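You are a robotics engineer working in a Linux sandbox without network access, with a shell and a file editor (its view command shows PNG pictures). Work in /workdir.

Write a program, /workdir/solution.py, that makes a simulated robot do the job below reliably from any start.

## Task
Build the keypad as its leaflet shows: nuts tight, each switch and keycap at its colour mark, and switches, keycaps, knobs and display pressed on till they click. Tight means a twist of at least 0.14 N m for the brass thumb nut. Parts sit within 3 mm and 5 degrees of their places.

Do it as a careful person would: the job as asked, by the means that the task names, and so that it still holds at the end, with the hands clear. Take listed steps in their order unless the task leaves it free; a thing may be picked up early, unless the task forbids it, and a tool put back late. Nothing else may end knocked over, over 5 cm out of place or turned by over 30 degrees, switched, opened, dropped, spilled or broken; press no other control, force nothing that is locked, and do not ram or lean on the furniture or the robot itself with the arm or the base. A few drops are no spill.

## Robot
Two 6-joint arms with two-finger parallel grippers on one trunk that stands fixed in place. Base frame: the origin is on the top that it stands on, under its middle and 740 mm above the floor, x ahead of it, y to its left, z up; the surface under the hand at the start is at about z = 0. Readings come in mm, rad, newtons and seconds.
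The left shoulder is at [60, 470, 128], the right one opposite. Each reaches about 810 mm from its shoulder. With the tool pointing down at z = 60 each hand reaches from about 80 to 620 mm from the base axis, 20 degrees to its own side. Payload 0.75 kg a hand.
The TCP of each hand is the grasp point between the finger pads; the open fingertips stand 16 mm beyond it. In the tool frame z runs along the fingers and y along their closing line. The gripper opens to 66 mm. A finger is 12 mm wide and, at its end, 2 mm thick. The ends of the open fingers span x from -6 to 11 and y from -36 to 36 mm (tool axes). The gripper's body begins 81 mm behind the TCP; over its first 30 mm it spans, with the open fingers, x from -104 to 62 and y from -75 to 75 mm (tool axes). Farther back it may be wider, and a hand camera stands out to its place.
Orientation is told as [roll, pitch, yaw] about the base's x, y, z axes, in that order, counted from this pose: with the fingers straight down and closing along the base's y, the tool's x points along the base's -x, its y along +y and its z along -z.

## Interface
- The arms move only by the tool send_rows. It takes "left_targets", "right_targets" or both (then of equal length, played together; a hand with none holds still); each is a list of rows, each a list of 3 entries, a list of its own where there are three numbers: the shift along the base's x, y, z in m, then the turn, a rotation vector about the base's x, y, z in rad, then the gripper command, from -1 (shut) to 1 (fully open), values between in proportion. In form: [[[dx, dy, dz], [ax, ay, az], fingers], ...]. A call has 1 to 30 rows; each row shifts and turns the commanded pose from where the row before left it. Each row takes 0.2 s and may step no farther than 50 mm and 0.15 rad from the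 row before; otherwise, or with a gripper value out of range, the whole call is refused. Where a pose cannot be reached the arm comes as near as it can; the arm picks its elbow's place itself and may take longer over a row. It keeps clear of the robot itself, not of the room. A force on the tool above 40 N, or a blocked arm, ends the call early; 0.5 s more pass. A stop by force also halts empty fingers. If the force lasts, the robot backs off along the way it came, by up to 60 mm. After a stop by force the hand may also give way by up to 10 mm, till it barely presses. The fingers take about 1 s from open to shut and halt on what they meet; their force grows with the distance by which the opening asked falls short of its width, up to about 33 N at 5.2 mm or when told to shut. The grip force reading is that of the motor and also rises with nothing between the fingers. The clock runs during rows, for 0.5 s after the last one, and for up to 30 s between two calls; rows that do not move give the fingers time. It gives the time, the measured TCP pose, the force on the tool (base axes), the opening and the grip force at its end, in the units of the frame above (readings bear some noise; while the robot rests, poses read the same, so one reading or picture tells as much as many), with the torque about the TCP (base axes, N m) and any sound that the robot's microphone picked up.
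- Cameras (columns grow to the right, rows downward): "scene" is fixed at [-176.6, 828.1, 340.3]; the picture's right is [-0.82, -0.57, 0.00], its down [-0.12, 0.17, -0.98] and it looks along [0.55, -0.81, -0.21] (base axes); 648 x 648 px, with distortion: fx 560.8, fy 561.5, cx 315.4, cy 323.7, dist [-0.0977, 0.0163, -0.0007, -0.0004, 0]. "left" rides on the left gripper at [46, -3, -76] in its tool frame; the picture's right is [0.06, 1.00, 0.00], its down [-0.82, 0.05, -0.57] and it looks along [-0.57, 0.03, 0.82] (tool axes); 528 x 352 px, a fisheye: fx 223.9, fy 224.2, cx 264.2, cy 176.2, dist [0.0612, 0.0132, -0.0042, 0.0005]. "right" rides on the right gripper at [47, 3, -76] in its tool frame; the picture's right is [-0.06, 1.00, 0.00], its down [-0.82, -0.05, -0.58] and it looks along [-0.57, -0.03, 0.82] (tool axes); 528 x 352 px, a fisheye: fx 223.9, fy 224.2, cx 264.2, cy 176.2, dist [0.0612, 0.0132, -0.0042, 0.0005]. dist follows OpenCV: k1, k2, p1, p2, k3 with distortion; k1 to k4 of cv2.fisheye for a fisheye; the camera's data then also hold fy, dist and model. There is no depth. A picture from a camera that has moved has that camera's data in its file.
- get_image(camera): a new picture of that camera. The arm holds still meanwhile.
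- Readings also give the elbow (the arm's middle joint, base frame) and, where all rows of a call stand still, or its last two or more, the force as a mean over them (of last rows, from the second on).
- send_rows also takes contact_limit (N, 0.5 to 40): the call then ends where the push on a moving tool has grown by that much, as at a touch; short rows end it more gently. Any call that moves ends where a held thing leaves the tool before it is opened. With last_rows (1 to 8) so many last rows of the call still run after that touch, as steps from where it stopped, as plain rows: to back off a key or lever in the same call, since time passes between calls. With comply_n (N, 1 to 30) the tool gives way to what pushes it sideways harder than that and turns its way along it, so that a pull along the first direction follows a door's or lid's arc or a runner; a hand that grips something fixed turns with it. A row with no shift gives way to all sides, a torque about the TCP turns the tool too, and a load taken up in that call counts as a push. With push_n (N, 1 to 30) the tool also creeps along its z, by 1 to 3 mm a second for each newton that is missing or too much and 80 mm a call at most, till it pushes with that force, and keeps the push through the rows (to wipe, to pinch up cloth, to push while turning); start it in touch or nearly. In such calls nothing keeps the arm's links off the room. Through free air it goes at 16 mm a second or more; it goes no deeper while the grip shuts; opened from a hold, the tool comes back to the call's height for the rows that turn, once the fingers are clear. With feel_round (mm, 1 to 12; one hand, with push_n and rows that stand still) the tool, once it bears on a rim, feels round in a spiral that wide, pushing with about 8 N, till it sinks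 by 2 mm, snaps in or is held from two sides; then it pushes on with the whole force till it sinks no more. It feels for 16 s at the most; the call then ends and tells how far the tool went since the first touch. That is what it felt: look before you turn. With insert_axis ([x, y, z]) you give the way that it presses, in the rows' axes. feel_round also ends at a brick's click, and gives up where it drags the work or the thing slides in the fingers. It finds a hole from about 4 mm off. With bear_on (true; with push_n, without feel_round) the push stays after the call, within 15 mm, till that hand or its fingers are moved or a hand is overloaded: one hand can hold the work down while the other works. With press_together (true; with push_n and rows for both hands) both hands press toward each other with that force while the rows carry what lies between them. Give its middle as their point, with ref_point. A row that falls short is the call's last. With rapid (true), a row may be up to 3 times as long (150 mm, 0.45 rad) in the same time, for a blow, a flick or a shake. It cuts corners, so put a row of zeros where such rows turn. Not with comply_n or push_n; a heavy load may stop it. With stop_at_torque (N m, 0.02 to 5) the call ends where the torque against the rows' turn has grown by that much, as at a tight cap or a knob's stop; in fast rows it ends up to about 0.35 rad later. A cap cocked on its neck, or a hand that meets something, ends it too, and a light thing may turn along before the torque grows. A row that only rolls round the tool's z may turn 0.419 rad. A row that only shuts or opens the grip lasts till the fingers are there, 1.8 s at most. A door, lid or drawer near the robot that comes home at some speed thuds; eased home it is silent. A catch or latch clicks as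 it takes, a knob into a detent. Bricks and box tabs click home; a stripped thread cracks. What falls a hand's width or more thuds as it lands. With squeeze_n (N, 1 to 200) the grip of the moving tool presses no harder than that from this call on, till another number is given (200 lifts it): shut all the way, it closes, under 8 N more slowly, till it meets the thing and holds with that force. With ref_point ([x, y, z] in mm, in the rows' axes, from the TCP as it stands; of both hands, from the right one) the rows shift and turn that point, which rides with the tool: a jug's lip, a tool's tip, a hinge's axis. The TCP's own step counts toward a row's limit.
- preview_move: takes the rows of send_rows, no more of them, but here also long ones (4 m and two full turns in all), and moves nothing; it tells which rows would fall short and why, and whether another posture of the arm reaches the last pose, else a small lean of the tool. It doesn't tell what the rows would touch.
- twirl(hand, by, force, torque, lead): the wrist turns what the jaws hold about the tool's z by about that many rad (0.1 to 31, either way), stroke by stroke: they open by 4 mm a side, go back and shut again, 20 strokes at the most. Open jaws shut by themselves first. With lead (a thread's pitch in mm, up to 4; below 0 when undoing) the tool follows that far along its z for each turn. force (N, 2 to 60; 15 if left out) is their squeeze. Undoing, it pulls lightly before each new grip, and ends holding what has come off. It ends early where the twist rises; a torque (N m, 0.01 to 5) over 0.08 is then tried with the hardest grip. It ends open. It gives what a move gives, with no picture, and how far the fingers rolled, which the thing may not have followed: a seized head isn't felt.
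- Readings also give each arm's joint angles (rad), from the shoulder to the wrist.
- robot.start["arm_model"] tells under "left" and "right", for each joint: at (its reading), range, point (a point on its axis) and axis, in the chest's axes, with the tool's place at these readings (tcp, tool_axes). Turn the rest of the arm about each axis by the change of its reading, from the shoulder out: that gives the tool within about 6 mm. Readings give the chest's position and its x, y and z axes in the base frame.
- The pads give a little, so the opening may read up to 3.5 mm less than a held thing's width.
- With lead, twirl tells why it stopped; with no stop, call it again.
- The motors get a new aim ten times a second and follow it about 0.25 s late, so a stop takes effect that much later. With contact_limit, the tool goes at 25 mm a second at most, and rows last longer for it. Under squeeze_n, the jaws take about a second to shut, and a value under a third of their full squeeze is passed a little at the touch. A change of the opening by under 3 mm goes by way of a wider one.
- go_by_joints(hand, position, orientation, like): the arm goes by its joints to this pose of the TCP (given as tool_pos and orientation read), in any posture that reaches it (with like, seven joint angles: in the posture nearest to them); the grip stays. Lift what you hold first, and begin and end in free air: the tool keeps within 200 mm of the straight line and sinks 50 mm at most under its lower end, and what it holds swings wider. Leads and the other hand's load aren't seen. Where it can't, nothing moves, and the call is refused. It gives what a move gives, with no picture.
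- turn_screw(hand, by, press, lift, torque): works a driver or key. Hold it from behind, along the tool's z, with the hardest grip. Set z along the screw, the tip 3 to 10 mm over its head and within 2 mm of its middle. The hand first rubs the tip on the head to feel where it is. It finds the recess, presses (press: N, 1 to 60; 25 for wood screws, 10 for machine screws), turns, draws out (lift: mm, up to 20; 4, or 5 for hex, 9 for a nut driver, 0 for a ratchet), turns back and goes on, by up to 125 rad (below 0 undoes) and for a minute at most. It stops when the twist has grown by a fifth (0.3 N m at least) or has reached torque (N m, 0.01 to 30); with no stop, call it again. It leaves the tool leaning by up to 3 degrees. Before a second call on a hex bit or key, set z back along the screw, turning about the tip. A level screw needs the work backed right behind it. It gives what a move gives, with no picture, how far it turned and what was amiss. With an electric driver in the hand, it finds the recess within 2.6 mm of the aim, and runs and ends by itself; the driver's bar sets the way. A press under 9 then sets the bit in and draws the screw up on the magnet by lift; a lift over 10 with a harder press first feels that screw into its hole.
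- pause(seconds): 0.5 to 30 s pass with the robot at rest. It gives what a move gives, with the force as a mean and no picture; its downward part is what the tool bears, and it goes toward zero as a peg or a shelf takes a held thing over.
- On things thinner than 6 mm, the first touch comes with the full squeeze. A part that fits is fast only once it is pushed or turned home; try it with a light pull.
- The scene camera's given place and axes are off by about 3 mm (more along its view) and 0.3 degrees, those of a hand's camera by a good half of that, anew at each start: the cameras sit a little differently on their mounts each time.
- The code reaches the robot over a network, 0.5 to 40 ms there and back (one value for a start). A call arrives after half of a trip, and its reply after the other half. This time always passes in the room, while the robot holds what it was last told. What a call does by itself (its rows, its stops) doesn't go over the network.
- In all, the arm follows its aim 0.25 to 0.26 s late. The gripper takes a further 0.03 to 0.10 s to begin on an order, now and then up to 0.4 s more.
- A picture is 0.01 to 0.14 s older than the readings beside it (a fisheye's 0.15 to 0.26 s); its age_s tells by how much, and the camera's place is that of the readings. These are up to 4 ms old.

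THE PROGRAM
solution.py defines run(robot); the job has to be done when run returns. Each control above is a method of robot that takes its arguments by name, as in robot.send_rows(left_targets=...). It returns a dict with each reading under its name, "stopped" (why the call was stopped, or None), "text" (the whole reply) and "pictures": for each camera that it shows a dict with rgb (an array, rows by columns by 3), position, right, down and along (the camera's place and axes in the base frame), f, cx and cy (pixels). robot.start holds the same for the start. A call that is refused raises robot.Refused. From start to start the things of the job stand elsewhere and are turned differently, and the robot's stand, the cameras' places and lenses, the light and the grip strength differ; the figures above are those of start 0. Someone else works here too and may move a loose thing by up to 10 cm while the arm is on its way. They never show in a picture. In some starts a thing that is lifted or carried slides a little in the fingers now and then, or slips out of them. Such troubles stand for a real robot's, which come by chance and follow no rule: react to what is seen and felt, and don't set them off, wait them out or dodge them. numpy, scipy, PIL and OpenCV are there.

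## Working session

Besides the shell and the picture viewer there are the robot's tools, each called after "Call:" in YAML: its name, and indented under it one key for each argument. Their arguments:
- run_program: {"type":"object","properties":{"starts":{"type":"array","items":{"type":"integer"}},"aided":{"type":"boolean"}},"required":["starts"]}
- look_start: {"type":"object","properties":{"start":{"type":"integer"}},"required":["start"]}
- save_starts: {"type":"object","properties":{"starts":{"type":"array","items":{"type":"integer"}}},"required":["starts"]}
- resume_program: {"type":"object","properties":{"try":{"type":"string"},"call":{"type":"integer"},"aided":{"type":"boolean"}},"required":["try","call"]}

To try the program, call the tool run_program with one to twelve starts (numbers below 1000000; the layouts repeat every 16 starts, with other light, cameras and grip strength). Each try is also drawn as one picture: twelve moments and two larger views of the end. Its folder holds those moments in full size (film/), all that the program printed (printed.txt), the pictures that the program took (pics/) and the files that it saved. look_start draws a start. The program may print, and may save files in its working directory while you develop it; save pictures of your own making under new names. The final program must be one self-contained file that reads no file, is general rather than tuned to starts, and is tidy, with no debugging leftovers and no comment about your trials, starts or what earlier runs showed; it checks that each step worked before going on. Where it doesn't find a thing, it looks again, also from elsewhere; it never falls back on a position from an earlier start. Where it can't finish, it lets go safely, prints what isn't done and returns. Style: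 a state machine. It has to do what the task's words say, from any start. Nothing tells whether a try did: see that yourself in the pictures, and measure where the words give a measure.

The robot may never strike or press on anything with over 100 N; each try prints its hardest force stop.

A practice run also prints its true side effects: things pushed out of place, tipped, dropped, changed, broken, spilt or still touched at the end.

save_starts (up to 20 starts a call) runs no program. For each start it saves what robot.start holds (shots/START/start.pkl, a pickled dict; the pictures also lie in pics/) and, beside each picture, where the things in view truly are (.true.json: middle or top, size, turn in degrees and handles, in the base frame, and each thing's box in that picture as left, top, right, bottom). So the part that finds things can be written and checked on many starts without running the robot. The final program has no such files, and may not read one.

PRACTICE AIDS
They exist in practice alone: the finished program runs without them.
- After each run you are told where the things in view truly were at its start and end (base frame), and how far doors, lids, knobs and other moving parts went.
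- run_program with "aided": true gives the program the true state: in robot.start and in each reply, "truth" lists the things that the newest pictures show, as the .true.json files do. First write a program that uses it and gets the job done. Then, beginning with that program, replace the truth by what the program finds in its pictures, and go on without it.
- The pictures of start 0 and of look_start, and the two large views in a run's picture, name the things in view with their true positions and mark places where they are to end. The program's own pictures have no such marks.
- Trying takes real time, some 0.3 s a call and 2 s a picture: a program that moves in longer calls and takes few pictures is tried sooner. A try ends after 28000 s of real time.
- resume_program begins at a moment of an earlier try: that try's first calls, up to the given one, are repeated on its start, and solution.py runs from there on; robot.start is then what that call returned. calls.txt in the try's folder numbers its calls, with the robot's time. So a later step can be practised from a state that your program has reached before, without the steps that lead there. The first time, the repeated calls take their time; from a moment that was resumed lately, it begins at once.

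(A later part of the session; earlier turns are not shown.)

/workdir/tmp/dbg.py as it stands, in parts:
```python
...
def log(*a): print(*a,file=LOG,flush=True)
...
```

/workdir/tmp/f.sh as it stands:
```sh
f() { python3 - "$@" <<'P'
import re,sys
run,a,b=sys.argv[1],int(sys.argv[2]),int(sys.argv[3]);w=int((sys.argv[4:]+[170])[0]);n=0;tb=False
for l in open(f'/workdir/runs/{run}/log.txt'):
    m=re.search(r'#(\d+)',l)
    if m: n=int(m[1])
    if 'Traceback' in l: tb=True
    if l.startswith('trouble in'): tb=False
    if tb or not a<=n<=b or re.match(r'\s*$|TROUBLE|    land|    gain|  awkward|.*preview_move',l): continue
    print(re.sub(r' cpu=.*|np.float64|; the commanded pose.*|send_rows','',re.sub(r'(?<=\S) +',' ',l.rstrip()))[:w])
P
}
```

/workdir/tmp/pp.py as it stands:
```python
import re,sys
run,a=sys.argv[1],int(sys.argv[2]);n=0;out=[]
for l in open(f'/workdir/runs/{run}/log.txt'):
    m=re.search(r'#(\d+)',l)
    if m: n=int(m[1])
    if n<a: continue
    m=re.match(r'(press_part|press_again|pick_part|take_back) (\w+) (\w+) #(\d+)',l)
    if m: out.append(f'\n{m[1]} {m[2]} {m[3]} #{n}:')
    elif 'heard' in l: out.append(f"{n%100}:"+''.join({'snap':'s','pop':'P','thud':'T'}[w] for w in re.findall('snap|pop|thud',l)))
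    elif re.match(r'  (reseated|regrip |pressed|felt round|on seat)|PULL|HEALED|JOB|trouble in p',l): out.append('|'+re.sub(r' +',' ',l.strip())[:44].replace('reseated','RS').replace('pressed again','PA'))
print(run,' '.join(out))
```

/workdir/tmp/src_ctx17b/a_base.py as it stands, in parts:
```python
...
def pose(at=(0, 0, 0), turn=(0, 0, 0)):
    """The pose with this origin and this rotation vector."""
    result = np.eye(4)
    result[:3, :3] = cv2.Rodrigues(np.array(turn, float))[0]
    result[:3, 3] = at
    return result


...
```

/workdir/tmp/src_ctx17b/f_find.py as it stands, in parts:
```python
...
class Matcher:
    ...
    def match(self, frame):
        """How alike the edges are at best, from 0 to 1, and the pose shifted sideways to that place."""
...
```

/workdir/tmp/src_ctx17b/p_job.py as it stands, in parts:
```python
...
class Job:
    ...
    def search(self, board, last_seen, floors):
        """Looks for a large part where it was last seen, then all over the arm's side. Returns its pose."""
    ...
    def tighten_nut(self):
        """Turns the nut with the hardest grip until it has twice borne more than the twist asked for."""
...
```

```bash
cd /workdir; . tmp/f.sh; f 035_start174 780 1175 175
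```

```text
  #782  | heard: snap
    press lightly 10.4 1.8/1 3.2/0 5.1/0 6.3/2 10.9/2
  pressed [1] [ 0.4 -0.2 2.1]
DONE blue switch failures 0
find_part white switch #786 t=1646
  inspect ('switch', 'white') [ 219. -249. 15.] [788] {'swiwhi': 1.03, 'capwhi': 0.74, 'nutbra': 0.53} [ 218.8 -248.8 8. ] [ 0. 0. 19.2]
pick_part white switch #788 t=1650
  grip cost 0.00 direct True gap 30.6 [ 222.1 -247.7 31.7] [ 0. 0. 19.2]
  pre #790 [ 218.8 -249. 8. ] [ 0. 0. 20.] 0.85
  pre #792 [ 220.4 -248.3 8. ] [ 0. 0. 19.] 0.58
  shut 14.0 off [ 0.4 -0.03 -0.63 -0. 0.01 -0. ]
check_hold white switch #799 t=1674
  #800  | heard: thud stopped in row 22 (right hand): the held thing left the tool
trouble in check_hold: the right arm was stopped on its way: stopped in row 22 (right hand): the held thing left the tool
recover white switch #800 t=1679
lose_part white switch #802 t=1682
the white switch slipped out of the fingers
find_part white switch #809 t=1695
  inspect ('switch', 'white') [203. -67. 16.] [811] {'swiwhi': 1.08, 'capwhi': 0.74, 'knogre': 0.6} [202.9 -67.3 8. ] [ 0. 0. 36.2]
pick_part white switch #811 t=1712
  grip cost 0.00 direct True gap 30.6 [205.8 -65.2 31.7] [ 0. 0. 36.2]
  pre #813 [203.1 -67.5 8. ] [ 0. 0. 36.6] 0.91
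  pre #815 [203.3 -67. 8. ] [ 0. 0. 36.6] 0.74
  shut 14.0 off [-0.08 0.59 -0.27 -0.01 -0. -0. ]
check_hold white switch #820 t=1731
  hold #822 loose [-0.4 -0.1 1.4 -0. -0.1 0. ] 0.59 taken [ 0.2 -0.1 0. ] 0.59 at [ 3.6 -0.1 23.4]
align_part white switch #822 t=1736
  case #824 [329.3 15.7 7.9] [ -0.1 0.1 147.7] by [0. 0.1 0.1] 0.73 0.58 [137 31] [183 48] newest 0.74
  case #826 [329.4 15.8 7.9] [ -0.2 0.1 147.6] by [-0. -0.2 0. ] 0.74 0.70 [258 69] [344 93] newest 0.78
  hover miss [-0.2 -0.1 -0.9 -0. -0.1 -0.1]
press_part white switch #827 t=1747
  #835  | heard: snap
    press lightly 11.2 1.7/-1 2.8/-1 5.9/0 8.4/-0 11.0/1 11.1/1 11.4/3 12.2/4
  pressed [1] [ 0.1 -0.4 1.7]
DONE white switch failures 1
find_part green switch #839 t=1761
  inspect ('switch', 'green') [ 119. -359. 8.] [842] {'swigre': 1.08, 'capgre': 0.75} [ 119.1 -358.6 0. ] [ 0. 0. 55.2]
pick_part green switch #842 t=1766
  grip cost 2.06 direct False gap 30.6 [ 125.7 -349. 20.6] [ 0. 30. 55.2]
  pre #845 [ 119.4 -358.4 0. ] [ 0. 0. 53.9] 1.09
  pre #847 [ 118.9 -358.2 0. ] [ 0. 0. 53.9] 1.03
  shut 15.2 off [ 0.33 0.85 -1.39 0. 0. -0. ]
set_part_down green switch #852 t=1782
  hold #854 loose [-1. -0.1 1.8 0. 0.8 0. ] 0.76 taken [-0.3 -0. 0. ] 0.73 at [-0.2 -0. 22.3]
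  set down [ 270.4 -202. 8.1] [ 0. -1.3 0. ] tool [ 280.8 -202. 27.8] [ 0. 28.6 0. ]
    felt after 10.7 lost 1.8 push 5.2
find_part green switch #865 t=1806
  inspect ('switch', 'green') [ 272. -202. 15.] [867, 869] {'swigre': 0.98, 'capgre': 0.72} [ 271.6 -202.6 7.9] [-2.2 1. -0.5]
pick_part green switch #869 t=1815
  grip cost 0.00 direct True gap 30.6 [ 275.1 -202.6 31.7] [ 0. 0. -0.5]
  pre #871 [ 271.7 -202.1 8. ] [ 0. 0. -0.6] 0.99
  pre #873 [ 271.9 -202. 8. ] [ 0. 0. -0.5] 0.94
  shut 14.0 off [ 0.21 0.3 -0.75 -0. 0. 0. ]
check_hold green switch #879 t=1843
  hold #881 loose [ 0. -0. 1.3 0. 0.7 -0. ] 0.63 taken [0.6 0. 0. ] 0.62 at [ 4.3 0. 22.9]
align_part green switch #881 t=1849
  case #883 [329.1 15.4 7.1] [ -0.1 0.1 147.3] by [ 0.1 0.5 -0.8] 0.70 0.52 [135 25] [188 43] newest 0.70
  case #885 [329.5 15.8 7.9] [ -0.1 0. 147.7] by [-0.2 -0.5 0.8] 0.59 0.57 [207 52] [348 87] newest 0.73
  hover miss [-0. -0.5 -0.7 -0. 0.1 0.1]
press_part green switch #887 t=1863
  #892  | heard: snap
    press lightly 11.0 2.0/0 6.5/1 10.3/0 11.1/3 12.1/3
  pressed [1] [-0. 0.1 1.6]
DONE green switch failures 1
find_part yellow switch #896 t=1874
  inspect ('switch', 'yellow') [ 173. -215. 6.] [898, 900] {'swiyel': 0.85, 'capbro': 0.22} [ 171. -220.2 10.5] [131.3 1.1 160.7]
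pick_part yellow switch #900 t=1884
  grip cost 3.52 direct False gap 30.6 [ 175.1 -208. 25.8] [-1.1 11.3 70.4]
  pre #902 [ 171.1 -220.3 10.7] [-177.2 48.5 -107.2] 0.88
  pre #904 [ 171.1 -220.2 10.7] [-177.7 48.1 -107.8] 0.90
  shut 15.3 off [-1.52 0.01 0.41 -0. -0. -0. ]
set_part_down yellow switch #912 t=1917
  #913  | stopped in row 18 (right hand): the held thing left the tool
trouble in set_part_down: the right arm was stopped on its way: stopped in row 18 (right hand): the held thing left the tool
recover yellow switch #913 t=1921
lose_part yellow switch #915 t=1924
the yellow switch slipped out of the fingers
find_part yellow switch #922 t=1938
  inspect ('switch', 'yellow') [ 137. -249. 7.] [925, 928] {'swiyel': 0.82, 'capyel': 0.73} [ 139.5 -255.3 8.7] [ 101.6 1.1 -156.5]
pick_part yellow switch #928 t=1949
  grip cost 2.06 direct False gap 30.6 [ 133.1 -241.2 18.6] [ -1.2 21.6 113. ]
  pre #931 [ 139.7 -254.9 7.8] [-174.4 83.3 -60.3] 0.78
  pre #933 [ 139.8 -254.5 7.5] [-175.2 85.8 -61. ] 0.84
  shut 14.7 off [-0.32 -1.15 -1.52 0. -0. -0. ]
set_part_down yellow switch #940 t=1980
  hold #942 loose [-2.6 -0. 3. 0. 0.9 0. ] 0.65 taken [-1.2 0. 0. ] 0.61 at [ 9.4 0. 13. ]
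  set down [ 273.2 -207.6 11.4] [ 0. 33.9 120. ] tool [ 274.6 -210. 27.2] [ 0. -45.8 120. ]
    felt after 9.8 lost 2.7 push 6.4
find_part yellow switch #953 t=2004
  inspect ('switch', 'yellow') [ 275. -212. 15.] [955, 957] {'swiyel': 1.05, 'capyel': 0.75} [ 274.9 -211.9 7.7] [-0. -0.4 29.4]
pick_part yellow switch #957 t=2015
  grip cost 0.00 direct True gap 30.6 [ 277.9 -210.2 31.7] [ 0. 0. 29.4]
  pre #959 [ 274.4 -212.2 8. ] [ 0. 0. 29.4] 1.02
  pre #961 [ 274.5 -211.9 8. ] [ 0. 0. 30.] 0.97
  shut 13.7 off [-0.74 0.41 0.04 0. 0.01 0. ]
trouble in pick_part: the yellow switch is no longer in the hand
recover yellow switch #965 t=2036
lose_part yellow switch #967 t=2039
the yellow switch slipped out of the fingers
find_part yellow switch #975 t=2056
  inspect ('switch', 'yellow') [ 271. -217. 16.] [977] {'swiyel': 1.08, 'capyel': 0.84, 'nutbra': 0.65} [ 271.2 -217.4 8. ] [ 0. 0. 30.]
pick_part yellow switch #977 t=2062
  grip cost 0.00 direct True gap 30.6 [ 274.2 -215.6 31.7] [ 0. 0. 30.]
  pre #979 [ 271.4 -217.7 8. ] [ 0. 0. 30.4] 1.02
  pre #981 [ 271.2 -217.3 8. ] [ 0. 0. 30.] 0.93
  shut 14.2 off [ 0.27 -0.14 -0.64 -0. -0.01 0.01]
check_hold yellow switch #988 t=2086
  hold #990 loose [-0.5 -0.1 1.2 -0. 2.9 -0. ] 0.71 taken [-0.4 -0.1 0. ] 0.70 at [ 3.3 -0.1 23.1]
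align_part yellow switch #990 t=2091
  #991  | heard: thud stopped in row 8 (right hand): the held thing left the tool
trouble in align_part: the right arm was stopped on its way: stopped in row 8 (right hand): the held thing left the tool
recover yellow switch #991 t=2094
lose_part yellow switch #993 t=2096
the yellow switch slipped out of the fingers
find_part yellow switch #1000 t=2109
  inspect ('switch', 'yellow') [235. -35. 15.] [1002, 1004] {'swiyel': 0.79, 'capyel': 0.63} [239.9 -29.6 15.7] [ 95.8 -0.4 -44.8]
pick_part yellow switch #1004 t=2147
  grip cost 1.69 direct False gap 30.6 [231.1 -38.3 28.3] [ -0.4 -35.8 45.4]
  pre #1006 [239.9 -30.1 18.1] [-179.5 -84.1 -134.9] 0.79
  pre #1010 [239.8 -29.8 18. ] [ 175.8 -83.6 -129.1] 0.83
  shut 15.0 off [-0.97 -0.45 -0.82 0. 0. 0. ]
set_part_down yellow switch #1016 t=2177
  hold #1018 loose [-2.4 -0. 3.5 0.1 -3.9 0.1] 0.67 taken [-0.1 0.2 0. ] 0.60 at [-4.1 0.2 16.1]
  set down [ 276.5 -201.8 10.9] [ 0. -28.3 0. ] tool [ 281.5 -202. 26.8] [ 0. 31.5 0. ]
  #1020  | stopped in row 7 (right hand): the held thing left the tool
trouble in set_part_down: the right arm was stopped on its way: stopped in row 7 (right hand): the held thing left the tool
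recover yellow switch #1020 t=2190
lose_part yellow switch #1022 t=2193
the yellow switch slipped out of the fingers
find_part yellow switch #1030 t=2209
  inspect ('switch', 'yellow') [ 276. -206. 16.] [1032] {'swiyel': 1.1, 'capyel': 0.85, 'nutbra': 0.73} [ 276.2 -206.2 8. ] [ 0. 0. -0.2]
pick_part yellow switch #1032 t=2214
  grip cost 0.00 direct True gap 30.6 [ 279.7 -206.2 31.7] [ 0. 0. -0.2]
  pre #1034 [ 276.7 -206.5 8. ] [ 0. 0. -0.4] 1.07
  pre #1036 [ 276.7 -206.3 8. ] [ 0. 0. -0.6] 0.99
  shut 13.8 off [ 0.69 -0.05 -0.55 -0. 0. 0.01]
check_hold yellow switch #1042 t=2236
  hold #1044 loose [-0. -0.1 1.3 -0. 3.2 -0. ] 0.71 taken [ 0.1 -0.1 0. ] 0.70 at [ 4.3 -0.1 23.2]
align_part yellow switch #1044 t=2242
  case #1046 [329. 15.4 7.2] [ -0.1 0.1 147.3] by [ 0.2 0.5 -0.7] 0.73 0.35 [119 12] [159 29] newest 0.72
  case #1048 [329.6 15.9 8. ] [ -0.1 0.1 147.6] by [-0.2 -0.7 0.7] 0.64 0.59 [211 46] [326 73] newest 0.69
  hover miss [ 0.6 -0.9 0.1 0. -0.2 0.1]
  #1055  | stopped in row 4 (right hand): the held thing left the tool
trouble in align_part: the right arm was stopped on its way: stopped in row 4 (right hand): the held thing left the tool
recover yellow switch #1055 t=2270
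lose_part yellow switch #1057 t=2273
the yellow switch slipped out of the fingers
find_part yellow switch #1064 t=2286
  inspect ('switch', 'yellow') [298. 55. 29.] [1066, 1068] K {'swiyel': 0.84, 'capyel': 0.44} [299.8 48.7 32.9] [ 120.6 25.2 -148.2]
pick_part yellow switch #1068 t=2327
  grip cost 4.62 direct False gap 34.60325395064436 [302.9 49.1 40.7] [ 0. 20.1 -45. ]
  pre #1070 [299.5 48.7 32.8] [ 123.3 24.2 -147.8] 0.77
  pre #1072 [299.4 48.7 32.6] [ 124. 24. -147.5] 0.75
trouble in pick_part: the fingers missed the yellow switch
recover yellow switch #1079 t=2360
find_part yellow switch #1081 t=2362
  inspect ('switch', 'yellow') [296. 54. 29.] [1084, 1086] K {'swiyel': 0.77, 'capyel': 0.61} [295.8 48.9 34.2] [ 142.6 29.6 -143.8]
pick_part yellow switch #1086 t=2378
  grip cost 4.61 direct False gap 34.14179413644213 [296.4 52.5 44.5] [ 0. -20.1 135. ]
  pre #1088 [295.7 48.7 34. ] [ 142.7 30.1 -143.2] 0.61
  pre #1091 [295.6 48.7 33.5] [ 143.2 32.4 -143.4] 0.62
  shut 16.2 off [ 1.63 -0.41 0.26 -0.01 0. 0. ]
set_part_down yellow switch #1099 t=2422
  #1100  | stopped in row 15 (right hand): the held thing left the tool
trouble in set_part_down: the right arm was stopped on its way: stopped in row 15 (right hand): the held thing left the tool
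recover yellow switch #1100 t=2426
lose_part yellow switch #1102 t=2429
the yellow switch slipped out of the fingers
find_part yellow switch #1109 t=2443
  inspect ('switch', 'yellow') [ 297. -211. 15.] [1111, 1114] {'swiyel': 0.84, 'capyel': 0.59} [ 290.7 -215.7 15.7] [ 94.9 -0.7 126.5]
pick_part yellow switch #1114 t=2458
  grip cost 1.87 direct False gap 30.6 [ 303.8 -206.2 26.1] [ 0.7 24.9 36.8]
  pre #1116 [ 290.7 -216.2 15.5] [-174.4 84.4 -136.7] 0.80
  pre #1119 [ 290.6 -216.3 15.3] [-176.6 83.8 -138.9] 0.85
  shut 14.7 off [-0.58 -1.94 -1.01 0. 0. -0. ]
set_part_down yellow switch #1124 t=2487
  hold #1127 loose [-1.6 -0.1 2.8 0. -2.1 -0.1] 0.68 taken [-0.2 -0. 0. ] 0.64 at [ 9.7 -0. 14.8]
  set down [ 272.7 -206.7 10.5] [ 0. 24.2 120. ] tool [ 274.6 -210. 27.8] [ 0. -45.8 120. ]
    felt after 9.8 lost 2.7 push 5.1
find_part yellow switch #1139 t=2516
  inspect ('switch', 'yellow') [ 276. -210. 15.] [1141, 1143] {'swiyel': 1.06, 'capyel': 0.73} [ 276.2 -209.6 8. ] [ 1. -0.7 29.7]
pick_part yellow switch #1143 t=2527
  grip cost 0.00 direct True gap 30.6 [ 279.2 -207.9 31.7] [ 0. 0. 29.7]
  pre #1145 [ 276.1 -209.9 8. ] [ 0. 0. 29.6] 1.00
  pre #1148 [ 275.8 -210. 8. ] [ 0. 0. 29.6] 0.95
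  shut 14.0 off [-0.79 0.41 -0.23 -0.01 0. -0.01]
check_hold yellow switch #1153 t=2554
  hold #1155 loose [-1.5 -0. 1.8 0. 1.2 0. ] 0.67 taken [-0.9 0. 0. ] 0.67 at [ 1.8 0. 23.5]
align_part yellow switch #1155 t=2559
  case #1157 [327.9 14.3 7.4] [ -0.1 0.1 148. ] by [ 0.6 2.2 -0.6] 0.73 0.47 [122 17] [163 31] newest 0.73
  case #1159 [328.2 14.7 8.1] [ -0.1 0.1 148.3] by [-0.1 -0.4 0.7] 0.72 0.60 [243 49] [332 76] newest 0.78
  hover miss [ 0.3 0.4 -0.3 -0.1 0. 0. ]
press_part yellow switch #1161 t=2573
  #1168  | heard: snap
    press lightly 10.6 0.4/-0 5.0/-0 4.9/-0 7.2/-1 10.0/-1 10.6/1 11.6/3
  pressed [1] [0.1 0.1 1.6]
DONE yellow switch failures 9
find_part red cap #1172 t=2586
  inspect ('cap', 'red') [ 323. -186. 13.] [1174] {'capred': 1.1} [ 322.6 -186.2 8. ] [ 0. 0. -1.3]
pick_part red cap #1174 t=2590
  grip cost 0.00 direct True gap 32.4 [ 326.1 -186.3 27.7] [ 0. 0. -1.3]
```

View /workdir/runs/035_start173/film.png

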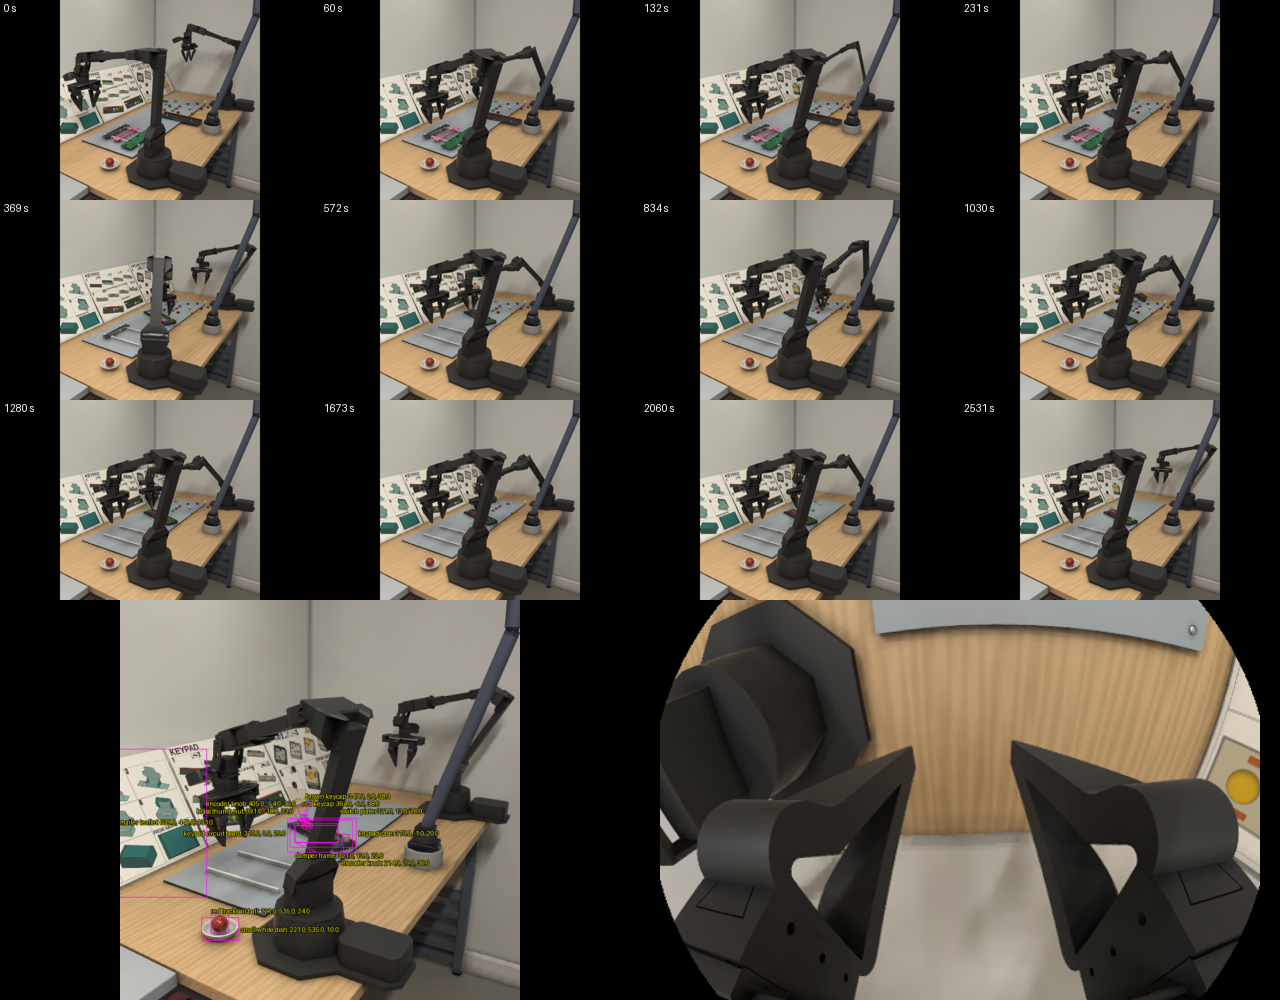

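```bash
cd /workdir; f2() { python3 - "$@" <<'P'
import re,sys
run,a,b=sys.argv[1],int(sys.argv[2]),int(sys.argv[3]);n=0
for l in open(f'/workdir/runs/{run}/log.txt'):
    m=re.search(r'#(\d+)',l)
    if m: n=int(m[1])
    if a<=n<=b and not re.match(r'TROUBLE|    gain|  awkward',l): print(re.sub(r' cpu=.*|np.float64|; the commanded pose.*|send_rows','',re.sub(r'(?<=\S) +',' ',l.rstrip()))[:150])
P
}; f2 035_start174 1254 1283; echo; f2 035_start174 1460 1470; echo;  f2 035_start174 1335 1356; echo; f2 035_start174 1605 1632; for s in 170 171 173 175; do python3 tmp/pp.py 035_start$s 0 | grep -E ":[sT]*P|press_again" | cut -c1-220; echo; done
```

```text
check_hold blue cap #1255 t=2739
  hold #1257 loose [-0.4 0. 1.8 0. 0.4 0.1] 0.77 taken [0.4 0.1 0. ] 0.74 at [ 3. 0.1 19.1]
align_part blue cap #1257 t=2743
  case #1259 [328. 14.5 7.6] [ -0.1 -0. 148. ] by [ 0.4 -0.3 0.2] 0.74 0.73 [122 37] [159 46] newest 0.75
  case #1261 [328.1 14.3 7.8] [ -0.2 0.1 148.1] by [-0.2 0.2 0.1] 0.75 0.60 [273 63] [361 100] newest 0.80
    land 0 [-0.4 0.4 0.4 -0.2 0.1 0.2]
    land 1 [-0.7 -0.1 -3.7 -0.4 0. -0.1]
    land 2 [-0.6 -0.7 -5.8 -0.4 0.2 0.1]
  #1265  | heard: pop
    land 3 [ 1.1 0.7 6.4 0.4 -0.2 -0.3]
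    land 4 [ 1.4 0.6 4.6 0.4 -0.3 -0. ]
  hover miss [ 1.3 0.6 4.6 0.4 -0.3 -0. ]
    land 0 [-1.1 -0.4 -5.2 -0.4 0.3 0.1]
    land 1 [ 1.1 -0.3 -3. -0.1 0. -0.3]
    land 2 [ 0.4 0.6 1.1 -0.1 -0.1 0.2]
  hover miss [ 0.4 0.6 1.1 -0. -0.1 0.2]
press_part blue cap #1269 t=2776
  #1273  | heard: snap
  #1277  | heard: snap
    press lightly 12.2 1.9/-1 3.6/1 5.0/1 7.4/2 7.5/6 7.6/6 7.8/9 8.6/6
  pressed [1, 1] [ 0.3 -0.1 2.2]
DONE blue cap failures 0
find_part white cap #1281 t=2790
  inspect ('cap', 'white') [ 329. -380. 13.] [1283] {'capwhi': 0.97, 'nutbra': 0.65} [ 328.6 -379.9 8. ] [ 0. 0. 65.5]
pick_part white cap #1283 t=2795
  grip cost 0.00 direct True gap 32.4 [ 330. -376.7 27.7] [ 0. 0. 65.5]

check_hold yellow cap #1462 t=3161
  hold #1464 loose [-0.6 0. 1.6 -0. -1.3 0.1] 0.72 taken [0.2 0.1 0. ] 0.69 at [ 3.3 0.1 17.9]
align_part yellow cap #1464 t=3167
  case #1466 [327.6 13.4 7.3] [ -0.1 0.1 148.1] by [ 0. 0.6 -0.4] 0.68 0.43 [100 16] [141 32] newest 0.68
  #1467  | heard: pop
  case #1468 [327.6 13.7 7.9] [ -0.2 0.1 148.2] by [ 0.1 -0.2 0.6] 0.73 0.43 [209 36] [282 78] newest 0.72
    land 0 [-1.6 0.3 3.9 0.2 -0.1 0.2]
    land 1 [ 0.8 0.3 -1.1 -0.1 0.1 0.2]
    land 2 [-0.9 -0.6 -6.3 -0.4 0.3 0.2]
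    land 3 [-1. 0.4 -3.3 -0.3 0.2 -0.1]
    land 4 [ 1.3 0. -0.3 0.1 0.1 0.2]
  hover miss [ 1.3 0. -0.3 0.1 0.2 0.2]
    land 0 [-0.3 -0.4 -4.9 -0.3 0. -0.3]
    land 1 [ 0.4 -1.6 0.9 -0.4 0.1 0.1]

  case #1336 [328. 14.2 7.8] [ -0.2 0.1 148. ] by [ 0. -0.4 0.4] 0.69 0.51 [224 49] [318 92] newest 0.71
    land 0 [-0.6 1.6 4.3 0.6 -0.3 0.3]
    land 1 [-0.1 -0.9 -0.3 -0.1 -0. -0.3]
    land 2 [ 1.7 -1.3 -1.3 -0.2 0.1 0.2]
    land 3 [-0.2 -0.3 -1. -0.3 -0.1 -0.3]
  hover miss [-0.1 -0.4 -1. -0.3 -0.1 -0.3]
press_part green cap #1340 t=2915
  #1351  | heard: snap
    press lightly 14.3 0.8/0 3.7/0 7.2/2 9.4/2 9.5/2 9.4/3 9.6/6 9.6/7 9.7/8 9.8/9 10.8/8
  pressed [1] [ 0.1 -0.4 2.1]
  #1353  | heard: pop
DONE green cap failures 0
check_part green cap #1355 t=2933

check_hold yellow cap #1605 t=3476
  hold #1607 loose [-0.5 -0. 1.8 0. -1.6 0. ] 0.75 taken [0.4 0. 0. ] 0.72 at [ 3.6 0. 18.7]
align_part yellow cap #1607 t=3482
  case #1609 [326.3 12.1 7.4] [ -0. 0.1 149. ] by [ 0. 1.4 -0.4] 0.81 0.43 [118 16] [141 32] newest 0.82
  case #1611 [326.5 12.4 7.8] [ -0.2 0.1 149.2] by [ 0. -0.3 0.4] 0.79 0.50 [231 41] [287 77] newest 0.77
    land 0 [-1.2 0.1 0.4 0.3 -0.1 -0.2]
    land 1 [0.5 0.9 0.9 0.2 0. 0.2]
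    land 2 [ 0.2 0.6 -1.2 -0. 0. 0.1]
  hover miss [ 0.2 0.6 -1.2 -0. 0. 0.1]
press_part yellow cap #1614 t=3500
  #1624  | heard: snap
    press lightly 14.5 1.2/-1 1.2/-1 2.7/-0 5.1/-0 8.2/-2 9.5/3 9.5/4 9.6/4 9.7/5 10.7/6
  pressed [1] [ 0. -0.2 2.4]
  #1625  | heard: pop
DONE yellow cap failures 5
finish yellow cap #1628 t=3516
not done: yellow cap, purple display, grey knob, grey knob
END t=3527
press_part red cap #766: 72:s |pressed [1] [-0.8 0.5 0.6] 74:P |on seat 1.04 [-1.1 0.7] red 
press_again red cap #778: |regrip 16.2 -1 |PA -1 93:P 99:ss |RS 0.3 [-1, 1, 1] 16.5 0 
press_part green cap #923: 26:P 28:s 30:s |pressed [-1, 1, 1] [0.9 0.5 0.9] 

press_part red cap #907: 12:P 13:ss |pressed [-1, 1, 1] [-0.3 0.4 2.9] 
press_part blue cap #967: 72:P 73:s 75:s |pressed [-1, 1, 1] [-0.2 0.6 2.4] 
press_part white cap #996: 1:P 3:s 4:s |pressed [-1, 1, 1] [-0.3 0.7 1.8] 
press_part yellow cap #1059: 64:P 66:s 67:s |pressed [-1, 1, 1] [0.3 0.5 1.9] 

press_part yellow cap #1089: 97:sP |pressed [1, -1] [ 0. -0.9 0.9] |on seat 0.98 [ 1.1 -0.1] yellow 
press_again yellow cap #1104: |regrip 16.3 -1 |PA -1 |RS 1.3 [] 15.5 -1 |on seat 1.00 [1.2 0.5] yellow 
press_again yellow cap #1135: |regrip 16.7 -1 |PA -1 56:P 58:ss |RS 0.4 [-1, 1, 1] 16.7 0 

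press_part white cap #1122: 26:P 27:s 28:s |pressed [-1, 1, 1] [0.1 0.8 1.6] 
```

```bash
cd /workdir; for r in runs/035_start*; do echo "$r: $(grep -E "^    twists|^DONE brass|^run_nut_down|^take_back brass|on stud" $r/log.txt | sed -E 's/ +twists \[(.*)\] idle (.*)/[\1|\2]/; s/^run_nut_down.*/RUN/; s/^take_back.*/BACK/; s/DONE.*/DONE;/; s/ +/ /g' | tr '\n' ' ' | sed 's/0\././g')"; done
```

```text
runs/035_start160:  on stud [-.4 . 3.5] RUN [.19|.03] [.22|.03] DONE;  on stud [-.5 -.5 4.2] RUN [.09 .18 .26|.04] [.17 .03 .26|.04] DONE; 
runs/035_start161:  on stud [-.1 -.3 4.1] RUN [.14 .15 .13 .03 .16|.03] [.03 .14 .09 .08 .11|.03] [.06 .17 .15 .1 .15|.03] [.07 .16 .16 .13 .12|.03] [.09 .11 .18 .09 .15|.03] [ .03 .11 .14 .07 -.06|.03] DONE;  on stud [-.2 -.3 4.8] RUN [.07 .11 .07 .06 .11|.05] [-.02 .1 .1 .03 .07|.05] [.03 .09 .1 .03 .05|.05] [.05 .08 .12 .07 .12|.05] [.06 .09 .13 .14 .1 |.05] [.05 .04 .13 .06 .14|.05] [ .07 .02 .14 .09 -.08|.04] [ .13 .03 .12 .06 -.02|.04] [ .08 -.01 .14 .07 .01|.04] [.06 . .2 |.04] [.06 . .13 .12 .07|.04] [ .07 -.05 .14 .02 .1 |.04] [.14 .01 .2 |.03] DONE; 
runs/035_start162:  on stud [-. -.2 4.6] RUN [.06 .09 .25|.03] [.2|.03] DONE;  on stud [ .7 -.1 3.9] RUN [.19|.04] [.21|.04] DONE; 
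runs/035_start163:  on stud [-.5 .2 3.8] RUN [.13 .19 .1 .04 .17|.04] [.02 .21|.04] DONE;  on stud [-.1 .1 4.1] RUN [ .16 .14 -.02 .14 .05|.04] [.16 .07 . .17 .15|.04] [.16 .1 .04 .17 .12|.04] DONE; 
runs/035_start165:  on stud [-.3 . 5.3] RUN [.15 .24|.03] [.08 .26|.03] DONE;  on stud [ .1 -. 8.3] RUN [ .03 .03 .05 .05 -.03|.07] [ .04 -.02 .01 .05 .05|.07] RUN [.03 .16 .26|.05] [.17 .09 .1 .28|.05] DONE; 
runs/035_start166:  on stud [-.3 1.1 4.9] RUN [.18 .08 .1 .18 .13|.04] [.18 .13 .1 .09 .11|.04] DONE;  on stud [.1 .8 5.1] RUN [.12 .07 .07 .15 .08|.02] [.15 .1 .01 .17 .12|.02] [.19 .01 .15 .24|.02] [.13 .21|.02] DONE; 
runs/035_start169:  on stud [.4 .7 5. ] RUN [.12 .31|.03] [.09 .25|.03] DONE;  on stud [.3 .4 5.3] RUN [ .02 -.02 .03 -. .05|.05] [-.01 -.01 .01 -. .03|.05] RUN [.02 .14 .26|.04] [.12 .04 .25|.04] DONE; 
runs/035_start170:  on stud [-.5 -.1 3.9] RUN [.13 .14 .09 .06 .18|.02] [.07 .19|.02] DONE;  on stud [-.4 -.6 4.6] RUN [.06 .11 .12 .05 .08|.05] [.04 .09 .16 .11 .1 |.05] [.06 .08 .13 .14 .1 |.05] [.05 .04 .1 .11 .01|.05] [.07 .06 .13 .11 .03|.05] [ .13 .03 .1 .09 -.01|.05] [.1 .01 .16 .08 .04|.04] DONE; 
runs/035_start171:  on stud [. .5 4.9] RUN [.12 .17 .17 .03 .11|.04] [.11 .17 .32|.04] [.17 .05 .12 .19|.04] DONE;  on stud [ .8 -.1 5.7] RUN [-.02 -.03 .01 -.04 -. |.05] [ .05 .04 .06 .01 -. |.05] RUN [.15 .23|.03] [.03 .21|.03] DONE; 
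runs/035_start173:  on stud [-.1 .3 5.1] RUN [ .15 .14 .08 -.04 .24|.05] [ .03 .18 -.02 .09 -.04|.05] DONE;  on stud [1.9 1.8 6.4] RUN BACK  on stud [-. -.2 5.4] RUN [.14 .12 .07 .06 .19|.06] [.05 .09 .09 . .15|.06] [ .03 .16 .06 -.03 .17|.06] [ .01 .16 -.02 .1 .21|.06] DONE; 
runs/035_start174:  on stud [1.4 .9 6.6] RUN [ .04 .02 .03 -. .05|.03] [ .02 -.01 .03 .01 .02|.03] RUN [.15 .23|.01] [-.02 .22|.01] DONE;  on stud [1. 1.2 6.3] RUN [.16 .19|.04] [.04 .2 |.04] DONE; 
runs/035_start175:  on stud [-.5 -.4 4.8] RUN [.07 .02 .16 .17 .12|.03] [.17 .08 .03 .21|.03] [.2|.03] DONE; [.14 .07 .04 .18 .14|.03] [.15 .11 .06 .18 .12|.03] DONE;  on stud [-.5 .4 4.7] RUN [.01 .15 .16 .1 .01|.03] [.05 .07 .13 .09 .03|.03] [.11 .01 .12 .14 .04|.03] [.09 .04 .17 .1 .03|.03] [.12 .03 .17 .15 .01|.03] [.08 .03 .19|.03] DONE; 
```

```bash
cd /workdir; python3 - <<'E'
import re,glob,numpy as np
for r in sorted(glob.glob('runs/035_start*'))+sorted(glob.glob('runs/034_start*')):
    L=open(r+'/log.txt').read()
    ff=re.findall(r'^  shut (\S+) (\S+)$',L,re.M)
    out=[]
    for m in re.finditer(r'^tighten_nut.*?\n((?: .*\n)+)',L,re.M):
        b=m[1];offs=np.array([[float(x) for x in (a+' '+o).split()] for a,o in re.findall(r'regrip off \[(.*?)\] op (\S+)',b)])
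        tw=np.array([float(x) for t in re.findall(r'twists \[(.*?)\]',b) for x in t.split()])
        if len(tw) and tw.max()>.07: out.append('op%.1f z%+.1f mean%.2f max%.2f n%d'%(offs[:,3].mean(),offs[:,2].mean(),tw.mean(),tw.max(),len(tw)))
    print(r[-3:],'F',ff[0][1] if ff else '',' | '.join(out))
E
sed -n 1,3p runs/035_start161/calls.txt | cut -c1-300
```

```text
160 F 33.6 op18.2 z+4.8 mean0.21 max0.22 n2 | op18.8 z+3.0 mean0.17 max0.26 n6
161 F 22.1 op19.0 z+3.0 mean0.11 max0.18 n30 | op19.0 z+2.3 mean0.08 max0.14 n30 | op18.9 z+3.3 mean0.06 max0.20 n28 | op18.7 z+3.8 mean0.12 max0.20 n3
162 F 32.7 op18.5 z+3.7 mean0.15 max0.25 n4 | op18.4 z+4.1 mean0.20 max0.21 n2
163 F 23.9 op19.1 z+2.7 mean0.12 max0.21 n7 | op18.4 z+3.9 mean0.11 max0.17 n15
165 F 33.3 op18.8 z+4.1 mean0.18 max0.26 n4 | op18.4 z+4.0 mean0.16 max0.28 n7
166 F 19.6 op18.8 z+3.8 mean0.13 max0.18 n10 | op18.4 z+3.6 mean0.12 max0.24 n16
169 F 30.2 op18.6 z+3.0 mean0.19 max0.31 n4 | op18.8 z+3.7 mean0.14 max0.26 n6
170 F 20.5 op18.9 z+4.2 mean0.12 max0.19 n7 | op18.8 z+2.5 mean0.08 max0.16 n30 | op18.9 z+5.0 mean0.08 max0.16 n5
171 F 33.1 op18.5 z+1.3 mean0.14 max0.32 n12 | op18.5 z+1.4 mean0.15 max0.23 n4
173 F 26.8 op18.4 z-0.3 mean0.08 max0.24 n10 | op18.6 z+4.2 mean0.09 max0.21 n20
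174 F 33.1 op18.5 z+3.2 mean0.14 max0.23 n4 | op18.5 z+1.4 mean0.15 max0.20 n4
175 F 21.8 op18.6 z+3.2 mean0.12 max0.21 n10 | op18.4 z+3.8 mean0.12 max0.18 n10 | op18.7 z+2.9 mean0.09 max0.19 n28
144 F 32.2 op18.5 z+4.3 mean0.28 max0.29 n2 | op18.4 z+4.0 mean0.23 max0.24 n2
145 F 32.9 op18.6 z+3.8 mean0.14 max0.23 n4 | op18.6 z+4.5 mean0.12 max0.24 n7
146 F 32.9 op18.6 z+4.2 mean0.17 max0.26 n5 | op18.6 z+3.6 mean0.15 max0.24 n4
147 F 27.2 op18.6 z+4.2 mean0.12 max0.31 n20 | op18.4 z+3.0 mean0.11 max0.28 n28
148 F 26.9 op18.5 z+4.1 mean0.12 max0.28 n17 | op18.6 z+4.2 mean0.15 max0.22 n7
149 F 32.8 op18.2 z+2.9 mean0.21 max0.21 n2
151 F 30.5 op18.6 z+4.2 mean0.12 max0.22 n8 | op18.4 z+4.0 mean0.11 max0.21 n9
152 F 21.2 op18.6 z+4.2 mean0.13 max0.20 n8 | op18.9 z+3.6 mean0.08 max0.24 n20 | op19.0 z+3.1 mean0.08 max0.17 n30
155 F 22.7 op18.6 z+3.8 mean0.14 max0.20 n6 | op18.7 z+4.5 mean0.11 max0.23 n10
156 F 32.3 op18.2 z+2.7 mean0.28 max0.34 n3 | op18.5 z+3.2 mean0.17 max0.26 n5
157 F 27.9 op18.4 z+4.3 mean0.18 max0.33 n6 | op18.8 z+5.3 mean0.11 max0.22 n8
158 F 28.7 op18.5 z+0.0 mean0.12 max0.22 n15 | op18.5 z+4.2 mean0.20 max0.20 n2
1 0.8 s go_by_joints
2 3.4 s send_rows
3 3.4 s get_image
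```

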